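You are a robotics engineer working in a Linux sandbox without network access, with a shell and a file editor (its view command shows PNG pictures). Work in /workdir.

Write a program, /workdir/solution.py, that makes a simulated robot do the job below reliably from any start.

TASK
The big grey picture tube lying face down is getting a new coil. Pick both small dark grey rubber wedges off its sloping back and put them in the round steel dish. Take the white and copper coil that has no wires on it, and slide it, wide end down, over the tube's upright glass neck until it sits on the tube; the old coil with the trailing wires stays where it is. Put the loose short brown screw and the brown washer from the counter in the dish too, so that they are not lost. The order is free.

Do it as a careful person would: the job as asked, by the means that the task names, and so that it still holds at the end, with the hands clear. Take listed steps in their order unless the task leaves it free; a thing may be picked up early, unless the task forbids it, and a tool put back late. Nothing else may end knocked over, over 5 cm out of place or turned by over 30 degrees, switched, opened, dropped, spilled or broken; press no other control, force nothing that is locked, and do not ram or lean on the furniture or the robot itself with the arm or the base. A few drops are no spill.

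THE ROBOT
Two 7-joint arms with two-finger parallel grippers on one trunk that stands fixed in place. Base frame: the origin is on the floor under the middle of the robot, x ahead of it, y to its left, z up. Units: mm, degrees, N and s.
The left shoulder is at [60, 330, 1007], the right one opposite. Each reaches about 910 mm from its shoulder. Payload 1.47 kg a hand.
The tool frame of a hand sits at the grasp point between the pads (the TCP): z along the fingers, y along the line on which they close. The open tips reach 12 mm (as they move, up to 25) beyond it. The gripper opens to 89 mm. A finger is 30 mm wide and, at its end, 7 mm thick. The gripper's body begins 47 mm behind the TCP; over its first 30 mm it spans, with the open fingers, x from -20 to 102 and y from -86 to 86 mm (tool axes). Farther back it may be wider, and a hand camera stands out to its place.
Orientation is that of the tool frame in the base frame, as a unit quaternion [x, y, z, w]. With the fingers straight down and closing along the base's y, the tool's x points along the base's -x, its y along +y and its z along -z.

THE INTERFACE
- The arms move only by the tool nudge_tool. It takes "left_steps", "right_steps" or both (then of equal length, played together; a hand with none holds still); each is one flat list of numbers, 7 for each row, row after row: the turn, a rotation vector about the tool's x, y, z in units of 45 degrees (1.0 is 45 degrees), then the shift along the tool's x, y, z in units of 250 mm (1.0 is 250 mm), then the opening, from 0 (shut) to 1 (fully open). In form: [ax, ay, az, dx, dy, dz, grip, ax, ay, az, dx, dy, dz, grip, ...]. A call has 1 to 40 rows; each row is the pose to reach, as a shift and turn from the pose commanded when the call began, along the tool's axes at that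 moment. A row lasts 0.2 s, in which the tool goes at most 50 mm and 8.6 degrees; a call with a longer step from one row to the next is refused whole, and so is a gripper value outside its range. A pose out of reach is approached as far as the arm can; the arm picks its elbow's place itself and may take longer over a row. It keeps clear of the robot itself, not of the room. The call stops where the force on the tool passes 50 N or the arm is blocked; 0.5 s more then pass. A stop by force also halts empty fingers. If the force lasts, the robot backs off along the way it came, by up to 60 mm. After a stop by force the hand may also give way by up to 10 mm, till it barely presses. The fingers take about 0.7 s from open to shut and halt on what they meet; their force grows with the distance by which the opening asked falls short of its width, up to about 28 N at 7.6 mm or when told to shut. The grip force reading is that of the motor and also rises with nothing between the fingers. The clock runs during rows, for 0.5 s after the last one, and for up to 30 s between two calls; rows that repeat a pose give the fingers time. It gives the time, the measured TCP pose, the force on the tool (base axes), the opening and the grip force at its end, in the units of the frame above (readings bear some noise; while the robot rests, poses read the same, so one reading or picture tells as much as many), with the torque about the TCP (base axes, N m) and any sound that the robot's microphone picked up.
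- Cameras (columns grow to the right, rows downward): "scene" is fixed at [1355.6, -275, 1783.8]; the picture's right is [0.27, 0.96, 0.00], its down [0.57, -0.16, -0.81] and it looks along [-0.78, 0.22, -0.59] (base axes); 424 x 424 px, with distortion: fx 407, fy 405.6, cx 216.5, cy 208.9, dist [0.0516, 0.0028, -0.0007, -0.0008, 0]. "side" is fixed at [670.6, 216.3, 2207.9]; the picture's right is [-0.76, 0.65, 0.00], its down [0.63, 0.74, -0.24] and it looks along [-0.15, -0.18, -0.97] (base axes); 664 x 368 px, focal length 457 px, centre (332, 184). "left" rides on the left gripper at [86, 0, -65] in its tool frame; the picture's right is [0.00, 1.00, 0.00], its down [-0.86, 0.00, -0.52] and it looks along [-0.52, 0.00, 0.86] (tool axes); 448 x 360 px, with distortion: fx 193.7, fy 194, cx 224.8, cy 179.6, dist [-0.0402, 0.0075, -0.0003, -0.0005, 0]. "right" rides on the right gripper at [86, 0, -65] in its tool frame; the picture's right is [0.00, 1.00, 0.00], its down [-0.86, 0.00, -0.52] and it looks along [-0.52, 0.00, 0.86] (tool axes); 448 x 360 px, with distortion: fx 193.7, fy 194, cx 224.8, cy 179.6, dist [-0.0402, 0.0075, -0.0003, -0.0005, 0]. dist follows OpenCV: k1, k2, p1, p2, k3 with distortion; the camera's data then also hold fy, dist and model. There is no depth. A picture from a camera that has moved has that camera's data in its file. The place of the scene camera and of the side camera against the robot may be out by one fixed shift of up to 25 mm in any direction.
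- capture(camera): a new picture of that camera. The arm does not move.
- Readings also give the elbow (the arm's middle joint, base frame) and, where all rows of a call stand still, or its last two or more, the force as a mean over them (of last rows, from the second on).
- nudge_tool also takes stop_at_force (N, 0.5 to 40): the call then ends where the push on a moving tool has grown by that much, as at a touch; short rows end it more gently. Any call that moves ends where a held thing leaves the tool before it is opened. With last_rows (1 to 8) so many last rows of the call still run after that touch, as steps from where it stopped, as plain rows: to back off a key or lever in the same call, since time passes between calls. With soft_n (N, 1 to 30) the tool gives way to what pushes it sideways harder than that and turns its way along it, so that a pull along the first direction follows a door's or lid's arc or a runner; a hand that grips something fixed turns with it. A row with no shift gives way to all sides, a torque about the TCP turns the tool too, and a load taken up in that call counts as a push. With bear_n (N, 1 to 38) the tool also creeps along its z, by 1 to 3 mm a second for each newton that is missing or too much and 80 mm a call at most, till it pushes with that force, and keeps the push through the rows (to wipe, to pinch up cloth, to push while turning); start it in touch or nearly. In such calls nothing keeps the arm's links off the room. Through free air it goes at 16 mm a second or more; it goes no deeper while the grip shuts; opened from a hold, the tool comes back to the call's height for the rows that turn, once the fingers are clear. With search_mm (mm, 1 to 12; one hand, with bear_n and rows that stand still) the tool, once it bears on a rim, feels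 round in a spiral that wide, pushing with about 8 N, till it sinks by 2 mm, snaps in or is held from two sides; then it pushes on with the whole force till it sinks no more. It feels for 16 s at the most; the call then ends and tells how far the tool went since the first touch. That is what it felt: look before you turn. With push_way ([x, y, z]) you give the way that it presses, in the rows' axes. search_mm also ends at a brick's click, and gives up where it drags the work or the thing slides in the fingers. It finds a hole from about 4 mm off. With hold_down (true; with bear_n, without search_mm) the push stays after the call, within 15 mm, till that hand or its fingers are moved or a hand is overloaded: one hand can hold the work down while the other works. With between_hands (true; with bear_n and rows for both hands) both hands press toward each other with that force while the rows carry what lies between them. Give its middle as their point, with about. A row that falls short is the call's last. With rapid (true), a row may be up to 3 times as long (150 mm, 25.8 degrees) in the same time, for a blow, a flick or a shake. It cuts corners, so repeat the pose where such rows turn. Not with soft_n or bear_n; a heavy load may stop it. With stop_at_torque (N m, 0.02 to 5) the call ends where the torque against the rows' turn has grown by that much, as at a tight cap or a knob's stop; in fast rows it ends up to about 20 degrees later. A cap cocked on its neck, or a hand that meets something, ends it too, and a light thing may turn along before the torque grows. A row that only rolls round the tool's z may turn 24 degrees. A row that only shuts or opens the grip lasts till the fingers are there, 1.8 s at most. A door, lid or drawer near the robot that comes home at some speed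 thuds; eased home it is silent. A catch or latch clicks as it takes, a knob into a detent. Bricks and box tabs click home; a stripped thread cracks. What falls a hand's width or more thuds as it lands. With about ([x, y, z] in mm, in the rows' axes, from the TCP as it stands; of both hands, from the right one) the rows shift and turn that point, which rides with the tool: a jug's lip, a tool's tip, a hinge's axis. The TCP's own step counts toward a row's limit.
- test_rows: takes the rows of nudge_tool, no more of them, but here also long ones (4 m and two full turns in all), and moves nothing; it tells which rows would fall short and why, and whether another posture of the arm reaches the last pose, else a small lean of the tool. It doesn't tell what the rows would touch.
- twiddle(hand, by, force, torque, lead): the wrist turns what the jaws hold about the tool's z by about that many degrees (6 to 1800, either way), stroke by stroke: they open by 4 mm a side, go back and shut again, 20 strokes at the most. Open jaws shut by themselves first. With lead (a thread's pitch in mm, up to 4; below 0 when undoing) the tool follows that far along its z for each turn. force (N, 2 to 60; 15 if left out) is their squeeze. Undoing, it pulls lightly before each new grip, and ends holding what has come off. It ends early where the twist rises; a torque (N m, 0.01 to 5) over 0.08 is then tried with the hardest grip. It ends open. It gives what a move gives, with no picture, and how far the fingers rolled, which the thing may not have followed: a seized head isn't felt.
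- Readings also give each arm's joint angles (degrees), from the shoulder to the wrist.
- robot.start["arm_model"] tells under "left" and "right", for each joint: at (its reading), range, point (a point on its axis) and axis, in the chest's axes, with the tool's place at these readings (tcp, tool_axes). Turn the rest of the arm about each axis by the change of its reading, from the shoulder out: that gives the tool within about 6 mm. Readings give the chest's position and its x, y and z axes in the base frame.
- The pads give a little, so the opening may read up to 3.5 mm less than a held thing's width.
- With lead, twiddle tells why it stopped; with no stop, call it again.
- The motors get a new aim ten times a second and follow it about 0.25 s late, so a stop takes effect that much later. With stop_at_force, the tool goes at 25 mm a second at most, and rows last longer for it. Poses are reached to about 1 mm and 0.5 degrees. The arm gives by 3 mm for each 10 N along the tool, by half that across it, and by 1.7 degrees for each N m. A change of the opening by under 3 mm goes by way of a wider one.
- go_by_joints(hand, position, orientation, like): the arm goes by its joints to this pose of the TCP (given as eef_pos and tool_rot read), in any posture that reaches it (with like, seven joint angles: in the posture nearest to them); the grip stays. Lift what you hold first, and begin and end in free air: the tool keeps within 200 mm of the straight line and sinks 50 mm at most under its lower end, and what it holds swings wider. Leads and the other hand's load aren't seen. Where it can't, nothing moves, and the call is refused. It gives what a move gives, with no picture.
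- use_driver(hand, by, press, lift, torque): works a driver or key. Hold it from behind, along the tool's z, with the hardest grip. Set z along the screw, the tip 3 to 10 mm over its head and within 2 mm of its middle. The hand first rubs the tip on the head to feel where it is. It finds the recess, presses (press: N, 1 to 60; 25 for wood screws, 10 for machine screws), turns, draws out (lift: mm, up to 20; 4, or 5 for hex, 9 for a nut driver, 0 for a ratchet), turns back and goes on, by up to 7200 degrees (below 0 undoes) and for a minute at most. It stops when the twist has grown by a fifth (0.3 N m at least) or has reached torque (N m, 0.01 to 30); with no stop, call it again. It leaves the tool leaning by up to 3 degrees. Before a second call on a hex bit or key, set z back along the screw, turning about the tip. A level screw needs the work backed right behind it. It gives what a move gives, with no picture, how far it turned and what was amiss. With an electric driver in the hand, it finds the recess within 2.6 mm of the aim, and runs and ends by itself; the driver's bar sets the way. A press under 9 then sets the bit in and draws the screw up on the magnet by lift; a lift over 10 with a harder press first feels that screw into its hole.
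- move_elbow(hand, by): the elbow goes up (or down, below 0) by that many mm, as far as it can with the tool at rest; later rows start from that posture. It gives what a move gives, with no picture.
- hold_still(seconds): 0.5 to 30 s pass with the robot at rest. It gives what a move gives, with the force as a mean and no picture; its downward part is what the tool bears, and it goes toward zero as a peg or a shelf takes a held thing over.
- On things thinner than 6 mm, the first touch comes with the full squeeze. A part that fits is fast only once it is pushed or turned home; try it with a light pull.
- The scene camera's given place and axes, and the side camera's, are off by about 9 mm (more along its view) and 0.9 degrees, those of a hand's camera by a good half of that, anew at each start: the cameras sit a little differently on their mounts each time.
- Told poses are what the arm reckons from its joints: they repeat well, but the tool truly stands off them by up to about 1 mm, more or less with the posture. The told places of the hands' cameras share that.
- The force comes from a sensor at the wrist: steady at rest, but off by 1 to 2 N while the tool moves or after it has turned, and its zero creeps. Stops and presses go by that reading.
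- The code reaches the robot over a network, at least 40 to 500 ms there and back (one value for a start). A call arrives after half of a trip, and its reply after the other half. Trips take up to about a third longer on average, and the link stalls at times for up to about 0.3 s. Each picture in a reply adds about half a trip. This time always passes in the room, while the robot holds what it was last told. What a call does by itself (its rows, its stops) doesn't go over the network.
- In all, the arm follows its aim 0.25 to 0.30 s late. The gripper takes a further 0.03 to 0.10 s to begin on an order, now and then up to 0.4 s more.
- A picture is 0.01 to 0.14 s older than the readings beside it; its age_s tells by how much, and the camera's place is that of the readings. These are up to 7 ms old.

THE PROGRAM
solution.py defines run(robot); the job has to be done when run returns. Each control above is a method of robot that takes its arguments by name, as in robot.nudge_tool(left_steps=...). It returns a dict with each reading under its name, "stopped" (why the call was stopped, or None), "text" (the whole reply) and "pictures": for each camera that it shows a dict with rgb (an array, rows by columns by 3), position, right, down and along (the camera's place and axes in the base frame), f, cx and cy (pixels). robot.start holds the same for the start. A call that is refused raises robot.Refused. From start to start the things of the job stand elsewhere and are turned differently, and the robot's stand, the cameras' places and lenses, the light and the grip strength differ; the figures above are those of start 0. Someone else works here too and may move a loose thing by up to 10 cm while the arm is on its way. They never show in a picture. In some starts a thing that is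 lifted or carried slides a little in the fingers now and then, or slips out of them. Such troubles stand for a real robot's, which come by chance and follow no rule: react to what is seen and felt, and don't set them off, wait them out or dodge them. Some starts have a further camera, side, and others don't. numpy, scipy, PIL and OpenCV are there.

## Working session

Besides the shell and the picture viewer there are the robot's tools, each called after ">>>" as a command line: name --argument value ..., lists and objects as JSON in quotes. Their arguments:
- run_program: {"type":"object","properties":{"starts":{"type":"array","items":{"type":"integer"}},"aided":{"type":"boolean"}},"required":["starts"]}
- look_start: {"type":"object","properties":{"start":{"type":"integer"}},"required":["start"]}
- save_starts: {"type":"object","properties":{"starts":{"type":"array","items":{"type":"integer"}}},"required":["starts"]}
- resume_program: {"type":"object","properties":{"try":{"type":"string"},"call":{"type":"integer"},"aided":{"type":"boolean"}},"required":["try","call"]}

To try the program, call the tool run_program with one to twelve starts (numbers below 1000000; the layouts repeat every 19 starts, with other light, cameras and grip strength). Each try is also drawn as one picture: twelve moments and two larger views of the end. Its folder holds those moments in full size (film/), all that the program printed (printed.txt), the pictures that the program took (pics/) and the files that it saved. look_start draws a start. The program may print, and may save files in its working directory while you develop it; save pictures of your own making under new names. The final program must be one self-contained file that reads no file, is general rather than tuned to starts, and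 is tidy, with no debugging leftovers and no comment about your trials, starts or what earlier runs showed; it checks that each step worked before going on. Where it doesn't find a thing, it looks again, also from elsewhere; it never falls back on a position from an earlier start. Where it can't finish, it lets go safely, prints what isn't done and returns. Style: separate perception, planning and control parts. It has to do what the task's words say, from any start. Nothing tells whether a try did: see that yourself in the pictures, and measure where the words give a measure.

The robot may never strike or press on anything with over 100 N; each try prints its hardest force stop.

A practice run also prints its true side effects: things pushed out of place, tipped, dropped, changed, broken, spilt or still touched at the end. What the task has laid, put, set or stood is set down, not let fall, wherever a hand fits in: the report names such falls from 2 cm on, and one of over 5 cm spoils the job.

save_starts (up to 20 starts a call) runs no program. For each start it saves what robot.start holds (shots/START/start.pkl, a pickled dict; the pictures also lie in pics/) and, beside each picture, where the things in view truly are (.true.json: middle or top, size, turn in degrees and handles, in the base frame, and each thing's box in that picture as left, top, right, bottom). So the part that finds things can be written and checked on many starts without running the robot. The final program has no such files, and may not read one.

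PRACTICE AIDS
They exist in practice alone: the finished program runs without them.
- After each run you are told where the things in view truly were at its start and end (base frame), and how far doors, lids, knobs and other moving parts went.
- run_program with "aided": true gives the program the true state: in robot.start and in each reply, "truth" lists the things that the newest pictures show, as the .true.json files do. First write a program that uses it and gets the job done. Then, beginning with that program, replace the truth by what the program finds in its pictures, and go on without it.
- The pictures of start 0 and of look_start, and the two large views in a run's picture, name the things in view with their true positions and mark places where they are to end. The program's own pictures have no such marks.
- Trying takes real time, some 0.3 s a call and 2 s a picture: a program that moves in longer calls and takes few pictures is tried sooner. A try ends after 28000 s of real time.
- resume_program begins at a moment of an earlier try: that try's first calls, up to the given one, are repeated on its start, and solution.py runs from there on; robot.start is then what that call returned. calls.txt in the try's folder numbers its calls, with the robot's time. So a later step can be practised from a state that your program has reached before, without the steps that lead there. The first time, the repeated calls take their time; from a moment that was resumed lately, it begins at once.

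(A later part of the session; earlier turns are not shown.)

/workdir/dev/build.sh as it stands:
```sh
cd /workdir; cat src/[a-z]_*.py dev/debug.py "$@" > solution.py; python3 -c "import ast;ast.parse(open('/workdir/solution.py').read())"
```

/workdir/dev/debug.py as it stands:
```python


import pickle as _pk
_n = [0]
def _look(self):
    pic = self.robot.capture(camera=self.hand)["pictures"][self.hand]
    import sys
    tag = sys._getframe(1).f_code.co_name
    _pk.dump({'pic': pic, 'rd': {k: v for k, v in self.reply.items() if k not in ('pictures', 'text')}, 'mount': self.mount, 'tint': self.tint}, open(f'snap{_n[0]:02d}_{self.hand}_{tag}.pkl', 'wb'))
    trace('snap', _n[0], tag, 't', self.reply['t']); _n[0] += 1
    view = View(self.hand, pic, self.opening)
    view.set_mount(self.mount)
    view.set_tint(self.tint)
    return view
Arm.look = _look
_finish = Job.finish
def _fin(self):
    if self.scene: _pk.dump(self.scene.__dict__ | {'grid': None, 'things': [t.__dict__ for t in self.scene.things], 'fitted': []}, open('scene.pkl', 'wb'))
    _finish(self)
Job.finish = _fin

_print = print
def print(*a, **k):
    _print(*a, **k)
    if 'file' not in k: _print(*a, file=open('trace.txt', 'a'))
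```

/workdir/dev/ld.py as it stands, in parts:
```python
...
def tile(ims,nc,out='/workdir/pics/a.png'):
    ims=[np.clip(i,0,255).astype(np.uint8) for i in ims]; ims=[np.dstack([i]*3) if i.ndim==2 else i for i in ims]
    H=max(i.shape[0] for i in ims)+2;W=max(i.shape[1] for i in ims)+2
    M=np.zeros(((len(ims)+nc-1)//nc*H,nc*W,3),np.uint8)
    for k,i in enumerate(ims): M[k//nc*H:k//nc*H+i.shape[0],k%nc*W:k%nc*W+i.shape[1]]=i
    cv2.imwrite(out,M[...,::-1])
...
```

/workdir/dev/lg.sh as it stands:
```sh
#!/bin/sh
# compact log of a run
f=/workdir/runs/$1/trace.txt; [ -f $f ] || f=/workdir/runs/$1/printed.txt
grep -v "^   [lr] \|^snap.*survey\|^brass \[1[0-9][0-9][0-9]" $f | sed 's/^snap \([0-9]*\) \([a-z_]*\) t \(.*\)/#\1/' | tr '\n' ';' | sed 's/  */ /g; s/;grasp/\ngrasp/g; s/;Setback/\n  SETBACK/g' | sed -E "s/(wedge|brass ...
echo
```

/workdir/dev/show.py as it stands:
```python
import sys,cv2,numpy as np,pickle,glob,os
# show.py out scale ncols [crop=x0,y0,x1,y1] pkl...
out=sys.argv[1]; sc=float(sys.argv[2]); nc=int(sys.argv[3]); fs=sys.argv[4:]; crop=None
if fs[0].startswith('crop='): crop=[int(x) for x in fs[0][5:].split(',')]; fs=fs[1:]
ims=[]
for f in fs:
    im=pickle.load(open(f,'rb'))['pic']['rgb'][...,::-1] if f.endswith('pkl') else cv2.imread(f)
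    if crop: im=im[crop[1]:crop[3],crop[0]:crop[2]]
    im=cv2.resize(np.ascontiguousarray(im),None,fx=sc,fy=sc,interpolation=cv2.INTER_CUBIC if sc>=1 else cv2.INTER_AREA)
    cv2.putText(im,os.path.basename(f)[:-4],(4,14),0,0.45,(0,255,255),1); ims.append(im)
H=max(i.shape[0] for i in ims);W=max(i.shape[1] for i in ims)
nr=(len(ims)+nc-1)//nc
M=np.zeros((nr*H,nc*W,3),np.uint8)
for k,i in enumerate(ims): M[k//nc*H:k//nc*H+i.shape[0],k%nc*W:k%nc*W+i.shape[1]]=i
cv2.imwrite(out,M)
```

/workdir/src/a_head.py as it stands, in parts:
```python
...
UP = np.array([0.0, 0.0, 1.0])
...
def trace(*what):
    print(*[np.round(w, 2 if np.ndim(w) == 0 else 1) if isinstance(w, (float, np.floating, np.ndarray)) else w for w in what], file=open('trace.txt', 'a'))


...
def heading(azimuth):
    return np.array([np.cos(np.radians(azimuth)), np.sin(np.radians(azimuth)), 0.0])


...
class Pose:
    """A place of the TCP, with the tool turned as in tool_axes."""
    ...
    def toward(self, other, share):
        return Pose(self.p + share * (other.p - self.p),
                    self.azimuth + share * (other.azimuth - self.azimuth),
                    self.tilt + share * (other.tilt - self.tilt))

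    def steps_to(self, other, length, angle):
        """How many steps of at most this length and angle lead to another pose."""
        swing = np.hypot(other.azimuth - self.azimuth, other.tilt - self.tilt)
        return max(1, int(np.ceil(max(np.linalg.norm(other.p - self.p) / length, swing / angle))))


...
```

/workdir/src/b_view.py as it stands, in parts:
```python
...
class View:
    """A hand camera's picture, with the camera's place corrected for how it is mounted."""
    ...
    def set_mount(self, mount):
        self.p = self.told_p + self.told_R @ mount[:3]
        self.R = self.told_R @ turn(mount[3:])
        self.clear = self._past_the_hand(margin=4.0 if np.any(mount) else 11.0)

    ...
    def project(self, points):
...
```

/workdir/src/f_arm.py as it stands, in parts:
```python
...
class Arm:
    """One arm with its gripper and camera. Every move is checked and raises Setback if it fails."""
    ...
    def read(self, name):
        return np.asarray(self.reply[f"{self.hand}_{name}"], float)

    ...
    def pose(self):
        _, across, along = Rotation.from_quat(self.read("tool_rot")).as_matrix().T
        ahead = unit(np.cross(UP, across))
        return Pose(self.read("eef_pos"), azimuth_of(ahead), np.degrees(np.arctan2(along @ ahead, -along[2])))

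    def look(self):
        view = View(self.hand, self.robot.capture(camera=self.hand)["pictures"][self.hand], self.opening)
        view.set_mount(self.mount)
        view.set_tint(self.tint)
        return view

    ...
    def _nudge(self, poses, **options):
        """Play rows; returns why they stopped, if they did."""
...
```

>>> resume_program --try "011_start24" --call 51

```text
start 24: the program ran to its end; ended at 139 s after 23 calls; force stops 0; side effects: none; picture: runs/013_start24/film.png
truly, at the start (base frame, mm): rubber wedge middle [573.0, 327.0, 1050.0], turned 163.0 degrees; steel parts dish middle [497.0, -81.0, 921.0], turned 111.0 degrees; rubber wedge middle [626.0, 216.0, 1052.0], turned -112.0 degrees; spare yoke middle [798.0, -48.0, 955.0], turned -11.0 degrees; picture tube middle [687.0, 296.0, 1066.0], turned -90.0 degrees; tube screw middle [632.0, 21.0, 911.0], turned 141.0 degrees; tube washer middle [542.0, -295.0, 901.0], turned -17.0 degrees; lid middle [640.0, -505.0, 1110.0], turned -90.0 degrees; enamel mug middle [520.0, -505.0, 940.0], turned -180.0 degrees; kettle lid middle [528.0, -655.0, 1037.0], turned 180.0 degrees; water bottle middle [640.0, -505.0, 1006.0], turned -90.0 degrees
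truly, at the end (base frame, mm): rubber wedge middle [518.0, -66.0, 921.0], turned 140.0 degrees; steel parts dish middle [497.0, -81.0, 921.0], turned 111.0 degrees; rubber wedge middle [626.0, 216.0, 1052.0], turned -112.0 degrees; spare yoke middle [798.0, -48.0, 955.0], turned -11.0 degrees; picture tube middle [687.0, 296.0, 1066.0], turned -90.0 degrees; tube screw middle [632.0, 21.0, 911.0], turned 141.0 degrees; tube washer middle [542.0, -295.0, 901.0], turned -17.0 degrees; degaussing lead middle [725.0, 333.0, 1006.0]
start 112.5 [619.8, 201.5, 1071.8] [-3.1, -0.9, -0.1] [-0.03, 0.08, -0.05] 18.7 
back 2 114.0 [619.5, 201.5, 1071.8] [-2.0, 2.1, -0.9] [-0.02, 0.07, -0.08] 18.7 
back 4 115.3 [619.5, 201.4, 1071.8] [1.4, 7.5, -4.2] [0.11, -0.03, -0.1] 18.7 
up 2 117.9 [619.8, 201.6, 1072.0] [1.2, 8.4, -6.3] [0.13, 0.01, -0.07] 18.7 
up 4 119.1 [619.7, 201.6, 1072.0] [1.0, 8.7, -9.9] [0.03, 0.01, -0.08] 18.7 
downslope 2 121.7 [619.5, 201.4, 1071.9] [2.9, 11.4, -8.9] [0.15, 0.0, -0.09] 18.7 
downslope 4 123.0 [619.3, 201.2, 1071.8] [8.9, 19.4, -8.2] [0.34, -0.19, -0.13] 18.7 
side 2 125.5 [619.4, 201.3, 1072.0] [11.6, 21.4, -8.3] [0.41, -0.19, -0.13] 18.7 
side 4 126.8 [619.2, 201.3, 1072.1] [15.6, 22.0, -7.6] [0.47, -0.27, -0.16] 18.7 
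side- 2 129.3 [619.4, 201.4, 1072.2] [10.4, 18.3, -7.6] [0.41, -0.2, -0.12] 19.2 
side- 4 130.6 [619.9, 201.4, 1072.2] [4.0, 16.3, -6.5] [0.35, 0.0, -0.07] 19.2 
upslope 2 133.1 [619.5, 201.6, 1072.2] [-0.3, 10.4, -6.2] [0.23, 0.09, 0.01] 19.2 
upslope 4 134.4 [619.8, 201.6, 1072.2] [-5.8, 2.4, -6.8] [0.0, 0.26, 0.08] 19.2 
home 135.7 [619.6, 201.5, 1072.1] [-8.8, -0.1, -5.7] [-0.08, 0.28, 0.04] 19.2 
open 137.4 [619.7, 201.4, 1072.1] [-0.2, 0.0, 0.0] [0.0, -0.03, -0.03] 41.6 
back 4 open 138.7 [623.7, 196.4, 1081.5] [0.0, 0.1, -0.2] [0.0, 0.0, -0.01] 41.6
```

```bash
cd /workdir; ls runs/013_start24/*.pkl; python3 - <<'E'
import pickle,cv2,numpy as np
exec(open('dev/ld.py').read())
def crop(f,pt,rad,size=300):
    d=pickle.load(open(f,'rb')); h='left' if '_left' in os.path.basename(f) else 'right'
    v=View(h,d['pic'],d['rd'][h+'_opening']); v.set_mount(d['mount'])
    u=v.project(np.array(pt,float)); k=rad*v.focal[0]/np.linalg.norm(np.array(pt)-v.p)
    M=np.array([[size/2/k,0,size/2-u[0]*size/2/k],[0,size/2/k,size/2-u[1]*size/2/k]])
    im=cv2.warpAffine(v.rgb,M,(size,size),flags=cv2.INTER_CUBIC).astype(float)
    return 255*(im/255)**0.6
fs=sorted(glob.glob('runs/013_start24/snap*'))
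ims=[crop(fs[0],(626,216,1052),40),crop(fs[2],(626,216,1052),40),crop('runs/011_start24/snap09_left_find_again.pkl',(626,216,1052),40),crop('runs/011_start24/snap13_right_find_again.pkl',(573,327,1050),40),
crop('runs/011_start27/snap09_right_find_again.pkl',(623,277,1050),40),crop('runs/011_start27/snap21_left_find_again.pkl',(676,166,1052),40),crop('runs/011_start19/snap20_left_find_again.pkl',(626,166,1052),40),crop('runs/011_start21/snap09_left_find_again.pkl',(573,377,1050),40)]
tile(ims,4)
E
```

```text
runs/013_start24/snap00_right_run.pkl
runs/013_start24/snap01_right_run.pkl
runs/013_start24/snap02_right_run.pkl
```

View /workdir/pics/a.png

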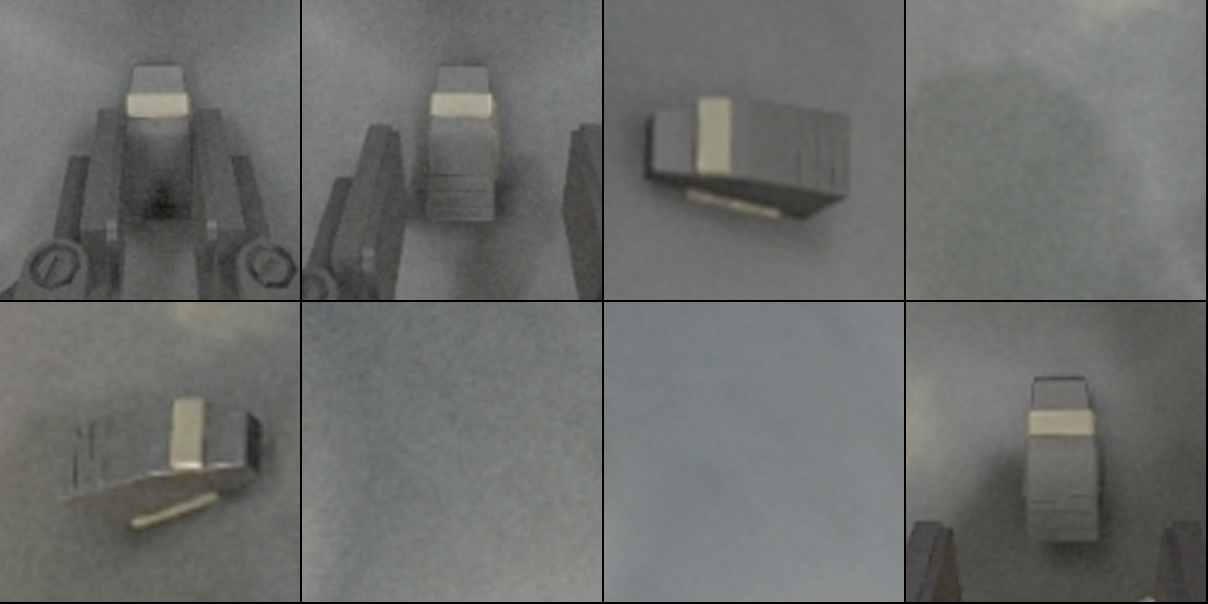

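```bash
cd /workdir; cat > dev/x1.py <<'E'


def run(robot):
    MODE = "@MODE@"
    hand = "right" if robot.start['right_grasp_force'] > 15 and 10 < robot.start['right_opening'] < 25 else "left"
    arm = Arm(robot, hand); arm.asked_opening = 0.0
    def show(tag):
        r = arm.reply; p = arm.pose
        print(tag, r['t'], r[hand + '_eef_pos'], round(p.azimuth, 1), round(p.tilt, 1), r[hand + '_force'], r[hand + '_moment'], r[hand + '_opening'], (r['stopped'] or '')[:70], r.get('sound', ''))
    show('start')
    p = arm.pose; a = heading(p.azimuth); s = np.cross(UP, a)
    n = np.cos(0.28) * UP - np.sin(0.28) * a
    for k in range(14):
        if MODE == 'pull': row, kw = [0, 0, 0, *(n @ p.R * 1.2 / 250), 0], {}
        if MODE == 'twist': row, kw = [*(n @ p.R * 1.0 / 45), 0, 0, 0, 0], {'about': [0, 0, 20]}
        if MODE == 'peel': row, kw = [*(s @ p.R * 1.0 / 45), 0, 0, 0, 0], {'about': ((a * 32 - 12 * UP) @ p.R).tolist()}
        arm.reply = robot.nudge_tool(**{hand + '_steps': [float(x) for x in row] * 2}, **kw)
        show(k)
        if np.linalg.norm(arm.pose.p - p.p) > 5 or arm.pose.steps_to(p, 100, 5) > 1: break
E
sed 's/@MODE@/pull/' dev/x1.py > dev/x2.py; sh dev/build.sh dev/x2.py; awk '$2>50 && $2<75' runs/011_start24/calls.txt | tr '\n' ';'
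```

```text
23 52.8 s nudge_tool;24 55.4 s nudge_tool;25 55.5 s test_rows;26 55.7 s capture;27 60.7 s nudge_tool;28 60.9 s capture;29 62.5 s nudge_tool;30 66.2 s nudge_tool;31 67.3 s nudge_tool;32 68.5 s nudge_tool;33 71.6 s nudge_tool;
```

>>> resume_program --try "011_start24" --call 51

```text
start 24: the program ran to its end; ended at 128 s after 14 calls; force stops 0; side effects: wedge is still touched; picture: runs/014_start24/film.png
truly, at the start (base frame, mm): rubber wedge middle [573.0, 327.0, 1050.0], turned 163.0 degrees; steel parts dish middle [497.0, -81.0, 921.0], turned 111.0 degrees; rubber wedge middle [626.0, 216.0, 1052.0], turned -112.0 degrees; spare yoke middle [798.0, -48.0, 955.0], turned -11.0 degrees; picture tube middle [687.0, 296.0, 1066.0], turned -90.0 degrees; tube screw middle [632.0, 21.0, 911.0], turned 141.0 degrees; tube washer middle [542.0, -295.0, 901.0], turned -17.0 degrees; lid middle [640.0, -505.0, 1110.0], turned -90.0 degrees; enamel mug middle [520.0, -505.0, 940.0], turned -180.0 degrees; kettle lid middle [528.0, -655.0, 1037.0], turned 180.0 degrees; water bottle middle [640.0, -505.0, 1006.0], turned -90.0 degrees
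truly, at the end (base frame, mm): rubber wedge middle [518.0, -66.0, 921.0], turned 140.0 degrees; steel parts dish middle [497.0, -81.0, 921.0], turned 111.0 degrees; rubber wedge middle [626.0, 216.0, 1052.0], turned -110.0 degrees; spare yoke middle [798.0, -48.0, 955.0], turned -11.0 degrees; picture tube middle [687.0, 296.0, 1066.0], turned -90.0 degrees; tube screw middle [632.0, 21.0, 911.0], turned 141.0 degrees; tube washer middle [542.0, -295.0, 901.0], turned -17.0 degrees; degaussing lead middle [725.0, 333.0, 1006.0]
start 112.5 [619.8, 201.5, 1071.8] 69.2 35.9 [-3.1, -0.9, -0.1] [-0.03, 0.08, -0.05] 18.7  
0 113.6 [619.8, 201.6, 1071.9] 69.1 35.8 [-3.4, -0.8, -1.1] [-0.05, 0.12, -0.03] 18.7  
1 114.6 [619.8, 201.5, 1071.9] 69.2 35.9 [-1.9, 1.8, -2.5] [-0.05, 0.09, -0.04] 18.7  
2 115.7 [619.8, 201.6, 1071.9] 69.1 35.8 [-2.2, 2.0, -3.7] [-0.03, 0.04, -0.07] 18.7  
3 116.8 [619.8, 201.6, 1071.9] 69.1 35.7 [-2.1, 2.1, -4.2] [-0.05, 0.05, -0.06] 18.7  
4 117.8 [619.8, 201.6, 1071.9] 69.1 35.8 [-0.2, 4.1, -5.5] [0.02, -0.01, -0.08] 18.7  
5 118.9 [619.8, 201.6, 1071.9] 69.1 35.7 [0.1, 4.5, -6.5] [0.0, 0.0, -0.08] 18.7  
6 120.0 [619.9, 201.6, 1072.0] 69.2 35.7 [-0.4, 5.5, -7.4] [0.01, 0.0, -0.1] 18.7  
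7 121.0 [619.8, 201.6, 1072.0] 69.2 35.7 [1.9, 7.6, -9.6] [0.08, -0.02, -0.08] 18.7  
8 122.1 [619.8, 201.6, 1072.0] 69.1 35.6 [2.0, 7.6, -10.3] [0.11, -0.03, -0.08] 18.7  
9 123.2 [619.9, 201.6, 1072.1] 69.1 35.5 [2.3, 8.0, -11.4] [0.1, -0.04, -0.09] 18.7  
10 124.3 [619.9, 201.7, 1072.1] 69.1 35.4 [2.3, 8.0, -11.7] [0.07, -0.02, -0.09] 18.7  
11 125.3 [619.9, 201.6, 1072.1] 69.1 35.5 [4.3, 10.5, -13.0] [0.09, -0.08, -0.12] 18.7  
12 126.4 [619.9, 201.6, 1072.2] 69.1 35.4 [4.6, 10.6, -13.8] [0.08, -0.05, -0.11] 18.7  
13 127.5 [620.0, 201.6, 1072.3] 69.0 35.2 [4.3, 10.4, -14.6] [0.09, -0.07, -0.13] 18.7
```

>>> resume_program --try "011_start19" --call 32

```text
start 19: the program ran to its end; ended at 89 s after 13 calls; force stops 0; side effects: wedge is still touched; picture: runs/015_start19/film.png
truly, at the start (base frame, mm): rubber wedge middle [573.0, 277.0, 1050.0], turned 163.0 degrees; steel parts dish middle [619.0, -139.0, 921.0], turned -92.0 degrees; rubber wedge middle [626.0, 166.0, 1052.0], turned -112.0 degrees; spare yoke middle [817.0, -90.0, 955.0], turned -86.0 degrees; picture tube middle [687.0, 246.0, 1066.0], turned -90.0 degrees; tube screw middle [636.0, -439.0, 911.0], turned -169.0 degrees; tube washer middle [483.0, -455.0, 901.0], turned -43.0 degrees; lid middle [640.0, -555.0, 1110.0], turned -90.0 degrees; enamel mug middle [520.0, -555.0, 940.0], turned -180.0 degrees
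truly, at the end (base frame, mm): rubber wedge middle [573.0, 277.0, 1050.0], turned 163.0 degrees; steel parts dish middle [619.0, -139.0, 921.0], turned -92.0 degrees; rubber wedge middle [625.0, 162.0, 1064.0], turned -112.0 degrees; spare yoke middle [817.0, -90.0, 955.0], turned -86.0 degrees; picture tube middle [687.0, 246.0, 1066.0], turned -90.0 degrees; tube screw middle [636.0, -439.0, 911.0], turned -169.0 degrees; tube washer middle [483.0, -455.0, 901.0], turned -43.0 degrees; degaussing lead middle [725.0, 283.0, 1006.0]
start 72.7 [618.6, 148.0, 1071.3] 69.2 36.4 [-0.1, -0.1, -0.1] [0.03, 0.0, 0.02] 18.9  
0 73.9 [618.7, 148.0, 1071.3] 69.2 36.4 [0.3, 1.8, -1.8] [0.08, 0.0, 0.03] 18.9  
1 75.0 [618.7, 148.0, 1071.4] 69.3 36.4 [-0.3, 2.6, -3.2] [0.04, 0.03, 0.03] 18.9  
2 76.2 [618.7, 148.0, 1071.4] 69.1 36.5 [1.6, 4.4, -4.4] [0.07, -0.05, -0.02] 18.9  
3 77.3 [618.7, 148.0, 1071.4] 69.3 36.3 [2.3, 5.4, -5.6] [0.08, -0.04, -0.02] 18.9  
4 78.5 [618.8, 148.1, 1071.5] 69.1 36.2 [1.9, 4.9, -6.3] [0.04, -0.02, -0.01] 18.9  
5 79.7 [618.8, 148.0, 1071.5] 69.3 36.2 [2.4, 6.6, -7.4] [0.07, -0.05, -0.02] 18.9  
6 80.8 [618.8, 148.0, 1071.5] 69.1 36.3 [4.8, 8.7, -8.8] [0.09, -0.08, -0.03] 18.9  
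7 82.0 [618.8, 148.0, 1071.5] 69.1 36.1 [4.9, 8.9, -9.7] [0.07, -0.08, -0.03] 18.9  
8 83.2 [618.8, 148.1, 1071.6] 69.1 36.1 [5.0, 8.9, -10.8] [0.09, -0.1, -0.03] 18.9  
9 84.3 [618.8, 148.1, 1071.6] 69.3 36.2 [5.4, 10.7, -12.2] [0.13, -0.13, -0.03] 18.9  
10 85.5 [618.9, 148.1, 1071.7] 69.3 36.1 [5.6, 10.7, -13.1] [0.14, -0.1, -0.02] 18.9  
11 86.7 [618.8, 148.2, 1071.8] 69.2 36.0 [7.8, 13.0, -15.3] [0.15, -0.2, -0.06] 18.9  
12 88.6 [617.2, 144.1, 1084.0] 69.3 36.3 [-0.1, -0.2, 0.1] [0.02, -0.01, 0.0] 18.9
```

```bash
cd /workdir
sed 's/@MODE@/peel/; s/range(14)/range(20)/' dev/x1.py > dev/x2.py; sh dev/build.sh dev/x2.py
```

```text
(no output)
```

>>> resume_program --try "011_start24" --call 51

```text
start 24: the program ran to its end; ended at 119 s after 6 calls; force stops 0; side effects: wedge is still touched; picture: runs/016_start24/film.png
truly, at the start (base frame, mm): rubber wedge middle [573.0, 327.0, 1050.0], turned 163.0 degrees; steel parts dish middle [497.0, -81.0, 921.0], turned 111.0 degrees; rubber wedge middle [626.0, 216.0, 1052.0], turned -112.0 degrees; spare yoke middle [798.0, -48.0, 955.0], turned -11.0 degrees; picture tube middle [687.0, 296.0, 1066.0], turned -90.0 degrees; tube screw middle [632.0, 21.0, 911.0], turned 141.0 degrees; tube washer middle [542.0, -295.0, 901.0], turned -17.0 degrees; lid middle [640.0, -505.0, 1110.0], turned -90.0 degrees; enamel mug middle [520.0, -505.0, 940.0], turned -180.0 degrees; kettle lid middle [528.0, -655.0, 1037.0], turned 180.0 degrees; water bottle middle [640.0, -505.0, 1006.0], turned -90.0 degrees
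truly, at the end (base frame, mm): rubber wedge middle [518.0, -66.0, 921.0], turned 140.0 degrees; steel parts dish middle [497.0, -81.0, 921.0], turned 111.0 degrees; rubber wedge middle [626.0, 217.0, 1052.0], turned -111.0 degrees; spare yoke middle [798.0, -48.0, 955.0], turned -11.0 degrees; picture tube middle [687.0, 296.0, 1066.0], turned -90.0 degrees; tube screw middle [632.0, 21.0, 911.0], turned 141.0 degrees; tube washer middle [542.0, -295.0, 901.0], turned -17.0 degrees; degaussing lead middle [725.0, 333.0, 1006.0]
start 112.5 [619.8, 201.5, 1071.8] 69.2 35.9 [-3.1, -0.9, -0.1] [-0.03, 0.08, -0.05] 18.7  
0 113.6 [619.9, 201.8, 1072.0] 69.2 35.2 [-3.4, -0.4, 0.1] [0.01, 0.1, -0.04] 18.7  
1 114.6 [620.0, 202.4, 1072.3] 69.2 34.3 [-2.3, 1.5, 0.3] [0.08, 0.06, -0.04] 18.7  
2 115.7 [620.3, 202.8, 1072.5] 69.4 33.4 [-3.0, 2.3, -1.6] [0.18, 0.03, -0.05] 18.7  
3 116.8 [620.3, 203.4, 1072.8] 69.4 32.3 [-3.7, 1.6, -0.9] [0.22, 0.05, -0.05] 18.7  
4 117.8 [620.6, 203.7, 1072.9] 69.5 31.3 [-4.8, 0.5, -1.6] [0.24, 0.01, -0.05] 18.7  
5 118.9 [620.9, 204.0, 1073.0] 69.7 30.2 [-6.0, -0.5, -2.9] [0.27, 0.04, -0.02] 18.7
```

```bash
cd /workdir; sed 's/@MODE@/twist/; s/range(14)/range(20)/' dev/x1.py > dev/x2.py; sh dev/build.sh dev/x2.py
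```

```text
(no output)
```

>>> resume_program --try "011_start24" --call 51

```text
start 24: the program ran to its end; ended at 119 s after 6 calls; force stops 0; side effects: wedge is still touched; picture: runs/017_start24/film.png
truly, at the start (base frame, mm): rubber wedge middle [573.0, 327.0, 1050.0], turned 163.0 degrees; steel parts dish middle [497.0, -81.0, 921.0], turned 111.0 degrees; rubber wedge middle [626.0, 216.0, 1052.0], turned -112.0 degrees; spare yoke middle [798.0, -48.0, 955.0], turned -11.0 degrees; picture tube middle [687.0, 296.0, 1066.0], turned -90.0 degrees; tube screw middle [632.0, 21.0, 911.0], turned 141.0 degrees; tube washer middle [542.0, -295.0, 901.0], turned -17.0 degrees; lid middle [640.0, -505.0, 1110.0], turned -90.0 degrees; enamel mug middle [520.0, -505.0, 940.0], turned -180.0 degrees; kettle lid middle [528.0, -655.0, 1037.0], turned 180.0 degrees; water bottle middle [640.0, -505.0, 1006.0], turned -90.0 degrees
truly, at the end (base frame, mm): rubber wedge middle [518.0, -66.0, 921.0], turned 140.0 degrees; steel parts dish middle [497.0, -81.0, 921.0], turned 111.0 degrees; rubber wedge middle [626.0, 216.0, 1052.0], turned -105.0 degrees; spare yoke middle [798.0, -48.0, 955.0], turned -11.0 degrees; picture tube middle [687.0, 296.0, 1066.0], turned -90.0 degrees; tube screw middle [632.0, 21.0, 911.0], turned 141.0 degrees; tube washer middle [542.0, -295.0, 901.0], turned -17.0 degrees; degaussing lead middle [725.0, 333.0, 1006.0]
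start 112.5 [619.8, 201.5, 1071.8] 69.2 35.9 [-3.1, -0.9, -0.1] [-0.03, 0.08, -0.05] 18.7  
0 113.6 [619.8, 201.5, 1071.8] 70.1 36.0 [-3.4, -0.8, -0.1] [-0.04, 0.15, -0.09] 18.7  
1 114.6 [620.0, 201.6, 1071.8] 71.0 35.7 [-3.3, -0.3, 0.5] [-0.03, 0.16, -0.14] 18.7  
2 115.7 [620.1, 201.5, 1071.8] 71.8 35.9 [-3.9, -0.7, 0.2] [0.0, 0.14, -0.2] 18.7  
3 116.8 [620.2, 201.4, 1071.8] 72.6 35.9 [-3.9, -0.7, 0.6] [-0.02, 0.17, -0.24] 18.7  
4 117.8 [620.5, 201.3, 1071.7] 73.6 36.0 [-4.4, -0.9, 0.4] [-0.01, 0.16, -0.31] 18.7  
5 118.9 [620.8, 201.4, 1071.8] 74.6 35.8 [-4.8, -0.6, 0.0] [-0.02, 0.18, -0.34] 18.7
```

```bash
cd /workdir; sed 's/@MODE@/pull/; s/range(14)/range(22)/; s/\* 1.2 \//* 2.0 \//; s/        show(k)/        if k > 5: show(k)/' dev/x1.py > dev/x2.py; sh dev/build.sh dev/x2.py
```

```text
(no output)
```

>>> resume_program --try "011_start24" --call 51

```text
start 24: the program ran to its end; ended at 137 s after 22 calls; force stops 0; side effects: wedge is still touched; picture: runs/018_start24/film.png
truly, at the start (base frame, mm): rubber wedge middle [573.0, 327.0, 1050.0], turned 163.0 degrees; steel parts dish middle [497.0, -81.0, 921.0], turned 111.0 degrees; rubber wedge middle [626.0, 216.0, 1052.0], turned -112.0 degrees; spare yoke middle [798.0, -48.0, 955.0], turned -11.0 degrees; picture tube middle [687.0, 296.0, 1066.0], turned -90.0 degrees; tube screw middle [632.0, 21.0, 911.0], turned 141.0 degrees; tube washer middle [542.0, -295.0, 901.0], turned -17.0 degrees; lid middle [640.0, -505.0, 1110.0], turned -90.0 degrees; enamel mug middle [520.0, -505.0, 940.0], turned -180.0 degrees; kettle lid middle [528.0, -655.0, 1037.0], turned 180.0 degrees; water bottle middle [640.0, -505.0, 1006.0], turned -90.0 degrees
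truly, at the end (base frame, mm): rubber wedge middle [518.0, -66.0, 921.0], turned 140.0 degrees; steel parts dish middle [497.0, -81.0, 921.0], turned 111.0 degrees; rubber wedge middle [626.0, 216.0, 1052.0], turned -111.0 degrees; spare yoke middle [798.0, -48.0, 955.0], turned -11.0 degrees; picture tube middle [687.0, 296.0, 1066.0], turned -90.0 degrees; tube screw middle [632.0, 21.0, 911.0], turned 141.0 degrees; tube washer middle [542.0, -295.0, 901.0], turned -17.0 degrees; degaussing lead middle [725.0, 333.0, 1006.0]
start 112.5 [619.8, 201.5, 1071.8] 69.2 35.9 [-3.1, -0.9, -0.1] [-0.03, 0.08, -0.05] 18.7  
6 120.0 [619.9, 201.7, 1072.1] 69.1 35.5 [4.1, 10.8, -13.1] [0.06, -0.09, -0.15] 18.7  
7 121.0 [619.9, 201.7, 1072.2] 69.1 35.3 [4.4, 10.8, -15.0] [0.11, -0.05, -0.12] 18.7  
8 122.1 [619.9, 201.6, 1072.2] 69.1 35.3 [5.9, 13.5, -17.0] [0.19, -0.07, -0.12] 18.7  
9 123.2 [620.0, 201.7, 1072.3] 69.1 35.2 [5.9, 13.6, -19.3] [0.18, -0.05, -0.13] 18.7  
10 124.3 [620.0, 201.8, 1072.3] 69.1 35.2 [8.0, 15.8, -20.8] [0.18, -0.08, -0.14] 18.7  
11 125.3 [620.0, 201.9, 1072.4] 69.2 35.0 [8.0, 15.8, -22.8] [0.12, -0.11, -0.15] 18.7  
12 126.4 [620.0, 201.8, 1072.5] 69.2 35.1 [9.3, 18.6, -23.1] [0.18, -0.12, -0.11] 18.7  
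13 127.5 [620.1, 201.8, 1072.7] 69.2 35.0 [8.7, 17.5, -23.1] [0.2, -0.15, -0.12] 18.7  
14 128.5 [620.1, 201.7, 1072.7] 69.2 35.2 [10.0, 19.7, -23.1] [0.27, -0.2, -0.14] 18.7  
15 129.6 [620.1, 201.6, 1072.7] 69.3 35.1 [9.5, 19.6, -22.9] [0.21, -0.15, -0.15] 19.2  
16 130.7 [620.1, 201.6, 1072.7] 69.4 35.2 [10.8, 21.5, -23.0] [0.29, -0.22, -0.17] 19.2  
17 131.8 [620.2, 201.5, 1072.8] 69.4 35.1 [10.4, 21.5, -23.4] [0.36, -0.22, -0.17] 19.2  
18 133.3 [620.2, 201.5, 1072.7] 69.2 35.4 [0.8, 2.5, -1.9] [0.05, -0.06, -0.11] 19.2 stopped in row 2 (right hand): the arm was blocked; the commanded pose 
19 134.4 [620.1, 201.6, 1072.7] 69.2 35.4 [3.6, 5.0, -4.4] [0.14, -0.06, -0.09] 19.2  
20 135.5 [620.2, 201.6, 1072.7] 69.3 35.2 [3.0, 5.8, -6.0] [0.14, -0.09, -0.11] 19.2  
21 136.5 [620.1, 201.7, 1072.7] 69.3 35.2 [5.4, 8.3, -8.3] [0.17, -0.1, -0.1] 19.2
```

>>> resume_program --try "011_start24" --call 32

```text
start 24: the program ran to its end; ended at 78 s after 9 calls; force stops 0; side effects: wedge is still touched; picture: runs/019_start24/film.png
truly, at the start (base frame, mm): rubber wedge middle [573.0, 327.0, 1050.0], turned 163.0 degrees; steel parts dish middle [497.0, -81.0, 921.0], turned 111.0 degrees; rubber wedge middle [626.0, 216.0, 1052.0], turned -112.0 degrees; spare yoke middle [798.0, -48.0, 955.0], turned -11.0 degrees; picture tube middle [687.0, 296.0, 1066.0], turned -90.0 degrees; tube screw middle [632.0, 21.0, 911.0], turned 141.0 degrees; tube washer middle [542.0, -295.0, 901.0], turned -17.0 degrees; lid middle [640.0, -505.0, 1110.0], turned -90.0 degrees; enamel mug middle [520.0, -505.0, 940.0], turned -180.0 degrees; kettle lid middle [528.0, -655.0, 1037.0], turned 180.0 degrees; water bottle middle [640.0, -505.0, 1006.0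], turned -90.0 degrees
truly, at the end (base frame, mm): rubber wedge middle [569.0, 327.0, 1073.0], turned 162.0 degrees; steel parts dish middle [497.0, -81.0, 921.0], turned 111.0 degrees; rubber wedge middle [626.0, 216.0, 1052.0], turned -112.0 degrees; spare yoke middle [798.0, -48.0, 955.0], turned -11.0 degrees; picture tube middle [687.0, 296.0, 1066.0], turned -90.0 degrees; tube screw middle [632.0, 21.0, 911.0], turned 141.0 degrees; tube washer middle [542.0, -295.0, 901.0], turned -17.0 degrees; degaussing lead middle [725.0, 333.0, 1006.0]; lid middle [640.0, -505.0, 1110.0], turned -90.0 degrees; kettle lid middle [528.0, -655.0, 1037.0], turned 180.0 degrees
start 68.5 [557.6, 330.9, 1067.8] -18.0 36.4 [-0.1, 0.7, 0.1] [0.02, 0.03, 0.0] 19.2  
6 76.0 [557.7, 331.0, 1068.1] -17.9 35.9 [16.3, 1.2, -18.0] [0.09, -0.19, 0.08] 18.7  
7 77.1 [557.7, 331.1, 1068.2] -17.9 35.9 [19.0, 0.4, -20.9] [0.09, -0.27, 0.1] 18.7  
8 78.2 [556.2, 331.1, 1076.2] -18.1 36.4 [-1.7, -1.0, -3.1] [0.0, -0.32, 0.06] 18.7
```

```bash
cd /workdir
sed 's/@MODE@/twist/; s/range(14)/range(12)/; s/\* 1.0 \/ 45/* 2.5 \/ 45/; s/^        if np.linalg.norm(arm.pose.p - p.p).*/        if k > 2 and np.linalg.norm(arm.read("moment")) < 0.12: break/' dev/x1.py > dev/x2.py; sh dev/build.sh dev/x2.py
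```

```text
(no output)
```

>>> resume_program --try "011_start24" --call 51

```text
start 24: the program ran to its end; ended at 125 s after 12 calls; force stops 0; side effects: wedge is still touched; wedge does not stay where it was left; picture: runs/020_start24/film.png
truly, at the start (base frame, mm): rubber wedge middle [573.0, 327.0, 1050.0], turned 163.0 degrees; steel parts dish middle [497.0, -81.0, 921.0], turned 111.0 degrees; rubber wedge middle [626.0, 216.0, 1052.0], turned -112.0 degrees; spare yoke middle [798.0, -48.0, 955.0], turned -11.0 degrees; picture tube middle [687.0, 296.0, 1066.0], turned -90.0 degrees; tube screw middle [632.0, 21.0, 911.0], turned 141.0 degrees; tube washer middle [542.0, -295.0, 901.0], turned -17.0 degrees; lid middle [640.0, -505.0, 1110.0], turned -90.0 degrees; enamel mug middle [520.0, -505.0, 940.0], turned -180.0 degrees; kettle lid middle [528.0, -655.0, 1037.0], turned 180.0 degrees; water bottle middle [640.0, -505.0, 1006.0], turned -90.0 degrees
truly, at the end (base frame, mm): rubber wedge middle [518.0, -66.0, 921.0], turned 140.0 degrees; steel parts dish middle [497.0, -81.0, 921.0], turned 111.0 degrees; rubber wedge middle [626.0, 216.0, 1051.0], turned -93.0 degrees; spare yoke middle [798.0, -48.0, 955.0], turned -11.0 degrees; picture tube middle [687.0, 296.0, 1066.0], turned -90.0 degrees; tube screw middle [632.0, 21.0, 911.0], turned 141.0 degrees; tube washer middle [542.0, -295.0, 901.0], turned -17.0 degrees; degaussing lead middle [725.0, 333.0, 1006.0]
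start 112.5 [619.8, 201.5, 1071.8] 69.2 35.9 [-3.1, -0.9, -0.1] [-0.03, 0.08, -0.05] 18.7  
0 113.6 [620.1, 201.3, 1071.8] 71.2 36.1 [-3.5, -1.2, 0.2] [-0.04, 0.14, -0.18] 18.7  
1 114.6 [620.5, 201.4, 1071.8] 73.7 36.0 [-4.3, -0.8, 0.1] [-0.02, 0.17, -0.29] 18.7  
2 115.7 [620.8, 201.4, 1071.8] 76.0 35.8 [-4.2, -0.8, 0.2] [0.04, 0.22, -0.4] 18.7  
3 116.8 [621.1, 201.3, 1071.8] 78.3 35.8 [-5.1, -1.4, 0.2] [-0.03, 0.23, -0.53] 18.7  
4 117.8 [621.4, 201.4, 1071.9] 80.4 35.6 [-5.1, -1.5, -0.2] [0.02, 0.24, -0.6] 18.7  
5 118.9 [621.8, 201.4, 1072.0] 82.5 35.4 [-5.8, -2.2, 0.1] [0.01, 0.25, -0.74] 18.7  
6 120.0 [622.1, 201.2, 1071.9] 84.8 35.4 [-3.6, 0.4, 0.0] [0.03, 0.29, -0.83] 19.2  
7 121.1 [622.5, 201.3, 1071.8] 87.0 35.3 [-4.8, -0.4, -0.2] [0.05, 0.3, -0.93] 19.2  
8 122.1 [622.6, 201.7, 1071.8] 89.4 35.3 [-5.3, -0.8, -0.3] [0.07, 0.33, -0.89] 20.3  
9 123.2 [622.9, 202.0, 1072.0] 91.9 35.0 [-6.2, -1.1, 0.2] [0.03, 0.37, -0.88] 21.3  
10 124.3 [622.8, 202.1, 1072.0] 93.9 34.7 [-2.5, 2.8, 0.8] [0.12, 0.32, -0.98] 21.6  
11 125.3 [622.8, 202.1, 1071.9] 94.4 34.8 [-1.0, 5.0, 1.6] [0.2, 0.24, -1.04] 22.1
```

```bash
cd /workdir; sed -i 's/MODE = "twist"/MODE = "peel"/' dev/x2.py; sh dev/build.sh dev/x2.py
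```

```text
(no output)
```

>>> resume_program --try "011_start24" --call 51

```text
start 24: the program ran to its end; ended at 117 s after 4 calls; force stops 0; side effects: wedge is still touched; picture: runs/021_start24/film.png
truly, at the start (base frame, mm): rubber wedge middle [573.0, 327.0, 1050.0], turned 163.0 degrees; steel parts dish middle [497.0, -81.0, 921.0], turned 111.0 degrees; rubber wedge middle [626.0, 216.0, 1052.0], turned -112.0 degrees; spare yoke middle [798.0, -48.0, 955.0], turned -11.0 degrees; picture tube middle [687.0, 296.0, 1066.0], turned -90.0 degrees; tube screw middle [632.0, 21.0, 911.0], turned 141.0 degrees; tube washer middle [542.0, -295.0, 901.0], turned -17.0 degrees; lid middle [640.0, -505.0, 1110.0], turned -90.0 degrees; enamel mug middle [520.0, -505.0, 940.0], turned -180.0 degrees; kettle lid middle [528.0, -655.0, 1037.0], turned 180.0 degrees; water bottle middle [640.0, -505.0, 1006.0], turned -90.0 degrees
truly, at the end (base frame, mm): rubber wedge middle [518.0, -66.0, 921.0], turned 140.0 degrees; steel parts dish middle [497.0, -81.0, 921.0], turned 111.0 degrees; rubber wedge middle [626.0, 213.0, 1052.0], turned -111.0 degrees; spare yoke middle [798.0, -48.0, 955.0], turned -11.0 degrees; picture tube middle [687.0, 296.0, 1066.0], turned -90.0 degrees; tube screw middle [632.0, 21.0, 911.0], turned 141.0 degrees; tube washer middle [542.0, -295.0, 901.0], turned -17.0 degrees; degaussing lead middle [725.0, 333.0, 1006.0]
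start 112.5 [619.8, 201.5, 1071.8] 69.2 35.9 [-3.1, -0.9, -0.1] [-0.03, 0.08, -0.05] 18.7  
0 113.6 [620.1, 202.5, 1072.4] 69.2 33.8 [-3.6, -0.3, -0.5] [0.08, 0.08, -0.04] 18.7  
1 114.6 [620.8, 203.2, 1073.0] 69.4 31.5 [-4.0, -0.2, -1.1] [0.17, 0.03, -0.03] 18.7  
2 115.9 [621.4, 202.0, 1074.9] 69.5 29.5 [-0.2, 0.2, -0.1] [-0.01, -0.01, -0.02] 18.7  
3 117.0 [621.0, 200.3, 1073.7] 69.3 29.0 [-0.4, -0.8, 0.5] [0.06, -0.03, -0.01] 18.7
```

```bash
cd /workdir
cat > dev/x3.py <<'E'


def run(robot):
    hand = "left"
    arm = Arm(robot, hand); arm.asked_opening = 0.0
    def show(tag):
        r = arm.reply; p = arm.pose
        print(tag, r['t'], r[hand + '_eef_pos'], r[hand + '_force'], r[hand + '_moment'], r[hand + '_opening'], r[hand + '_grasp_force'], (r['stopped'] or '')[:70])
    arm.reply = robot.hold_still(seconds=0.5)
    show('start')
    arm.look()
    start, goal = arm.pose, Pose(np.array([605.0, 300, 1365]), -3, 60)
    n = 10
    for k in range(1, n + 1):
        a, b = (k - 1) / n, k / n
        arm._nudge([start.toward(goal, a + (b - a) * s * s * (3 - 2 * s)) for s in np.linspace(0, 1, 6)[1:]])
        show(k)
        if k % 2 == 0 or arm.opening < 40: arm.look()
        if arm.opening < 40: print(arm.reply['text'][-400:]); break
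E
sh dev/build.sh dev/x3.py
```

```text
(no output)
```

>>> resume_program --try "011_start20" --call 164

```text
start 20: the program ran to its end; ended at 338 s after 8 calls; force stops 0; side effects: spare yoke tipped; spare yoke was dropped, not set down; picture: runs/022_start20/film.png
truly, at the start (base frame, mm): rubber wedge middle [523.0, 327.0, 1050.0], turned 163.0 degrees; steel parts dish middle [521.0, -96.0, 921.0], turned 86.0 degrees; rubber wedge middle [576.0, 216.0, 1052.0], turned -112.0 degrees; spare yoke middle [786.0, -89.0, 955.0], turned 146.0 degrees; picture tube middle [637.0, 296.0, 1066.0], turned -90.0 degrees; tube screw middle [484.0, -394.0, 911.0], turned 101.0 degrees; tube washer middle [564.0, -422.0, 901.0], turned 97.0 degrees; lid middle [590.0, -505.0, 1110.0], turned -90.0 degrees; enamel mug middle [470.0, -505.0, 940.0], turned -180.0 degrees; water bottle middle [590.0, -505.0, 1006.0], turned -90.0 degrees; kettle lid middle [478.0, -655.0, 1037.0], turned 180.0 degrees; degaussing lead middle [675.0, 333.0, 1006.0]; stove kettle middle [495.0, -655.0, 1012.0], turned 180.0 degrees
truly, at the end (base frame, mm): rubber wedge middle [548.0, -81.0, 921.0], turned 140.0 degrees; steel parts dish middle [521.0, -96.0, 921.0], turned 86.0 degrees; rubber wedge middle [502.0, -112.0, 920.0], turned -154.0 degrees; spare yoke middle [649.0, -145.0, 959.0], turned 165.0 degrees; picture tube middle [637.0, 296.0, 1066.0], turned -90.0 degrees; tube screw middle [537.0, -121.0, 925.0], turned -19.0 degrees; tube washer middle [507.0, -74.0, 915.0], turned -134.0 degrees; degaussing lead middle [675.0, 333.0, 1006.0]; lid middle [590.0, -505.0, 1110.0], turned -90.0 degrees; medium spare capacitor middle [1020.0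, 5.0, 915.0], turned 50.0 degrees; large spare capacitor middle [1035.0, 70.0, 920.0], turned -90.0 degrees; kettle lid middle [478.0, -655.0, 1037.0], turned 180.0 degrees; large spare capacitor middle [1050.0, 35.0, 920.0], turned -20.0 degrees; water bottle middle [590.0, -505.0, 1006.0], turned -90.0 degrees; television front frame middle [1130.0, 246.0, 1125.0], turned -68.0 degrees; medium spare capacitor middle [1045.0, -30.0, 915.0], turned 120.0 degrees
truly, parts that move: kitchen scale tare button slides from 0 (shut) to 2 (open) mm: -0 at the start, -0 to -0 on the way, -0 at the end
start 331.2 [779.7, -86.5, 1070.3] [-0.2, 0.3, -4.3] [0.01, 0.07, -0.03] 51.5 27.4 
1 333.0 [762.4, -47.6, 1099.7] [0.0, -0.1, -4.5] [0.03, 0.06, 0.01] 51.5 28.0 
2 334.6 [744.4, -8.7, 1129.3] [0.2, 0.5, -4.4] [0.0, 0.09, -0.06] 51.5 27.8 
3 336.3 [727.8, 29.1, 1158.6] [-0.1, 0.1, -4.6] [0.02, 0.07, -0.01] 51.5 27.9 
4 338.3 [708.9, 68.2, 1191.9] [0.3, -0.2, 0.3] [0.02, 0.06, 0.01] 0.0 16.8 stopped in row 5 (left hand): the held thing left the tool; the comman
g: 29.0
right_grasp_force: 0.1
right_joint angles: [-68.1, -49.0, 10.8, 105.3, 45.5, 92.9, -44.4]
right_elbow: [-0.9, -152.9, 1238.1]
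left joints allow a turn about the tool's z of: [180.0, -200.0]
chest position: [-0.3, 0.1, 1007.0]
chest axes: [[1.0, 0.0, 0.0], [0.0, 1.0, 0.0], [0.0, 0.0, 1.0]]
stopped in row 5 (left hand): the held thing left the tool; the commanded pose is now the measured one
```

```bash
cd /workdir
grep -A8 "^store" runs/011_start24/printed.txt | head -9 | cut -c1-130; grep -A7 "^store \[ 565" runs/011_start27/printed.txt | cut -c1-190;  grep -A7 "^store \[524" runs/011_start21/printed.txt | cut -c1-130; python3 dev/show.py pics/a.png 1 3 runs/011_start24/snap10* runs/011_start24/snap11* runs/011_start19/snap21* runs/011_start27/snap72* runs/011_start21/snap92* runs/011_start20/snap43*
```

```text
store [517.4 -62.2 944.1] -40.61 20.28 -1.0
   l [ 494.   -42.2 1069.7] -41 20 18.7 [0.3 0.2 0.1] 
snap 10 store t 76.9
dish [497.1 -83.4] 0.44
   l [515.1 -63.5 983.4] -41 20 18.7 [-0.3  0.2 -0.3] 
   l [515. -64. 961.] -41 20 18.7 [0.1 0.1 0.5] stopped in row 10 (left hand): the force on the tool changed by as much as was ask
touch True -16.93
   l [ 491.   -42.9 1068.3] -41 21 27.6 [ 0.5  0.  -0.4] 
snap 11 store t 88.2
store [ 565.5 -219.9  941.9] 72.01 20.0 1.68
   r [ 556.1 -249.8 1066.2] 72 20 25.9 [0.3 0.2 0.1] 
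snap 72 store t 452.0
dish [ 550.5 -215.3] 0.59
   r [ 566.6 -221.3  981.6] 72 20 25.9 [ 0.2 -0.4 -0.3] 
   r [ 566.9 -221.4  951.8] 72 20 0.0 [ 0.1 -0.2  0.2] stopped in row 13 (right hand): the force on the tool changed by as much as was asked; the
Setback: the screw or washer slipped out of the fingers.
   r [ 557.1 -251.4 1066.9] 72 20 0.0 [0.  0.1 0.2] 
store [524.6  11.6 939.5] 36.33 0.0 -1.0
   r [ 524.4   11.4 1069.6] 36 0 20.7 [ 0.8  0.6 -0.4] 
snap 92 store t 531.0
dish [505.9  -0.6] 0.46
   r [530.1  13.4 978.8] 36 0 20.7 [-0.6 -0.2 -0.3] 
   r [529.9  14.1 946. ] 36 0 5.1 [-0.3  0.3  2.6] stopped in row 14 (right hand): the force on the tool changed by as much as was
touch True -6.47
   r [ 530.    13.1 1068.7] 36 0 14.1 [ 0.4 -0.2  0.2] 
```

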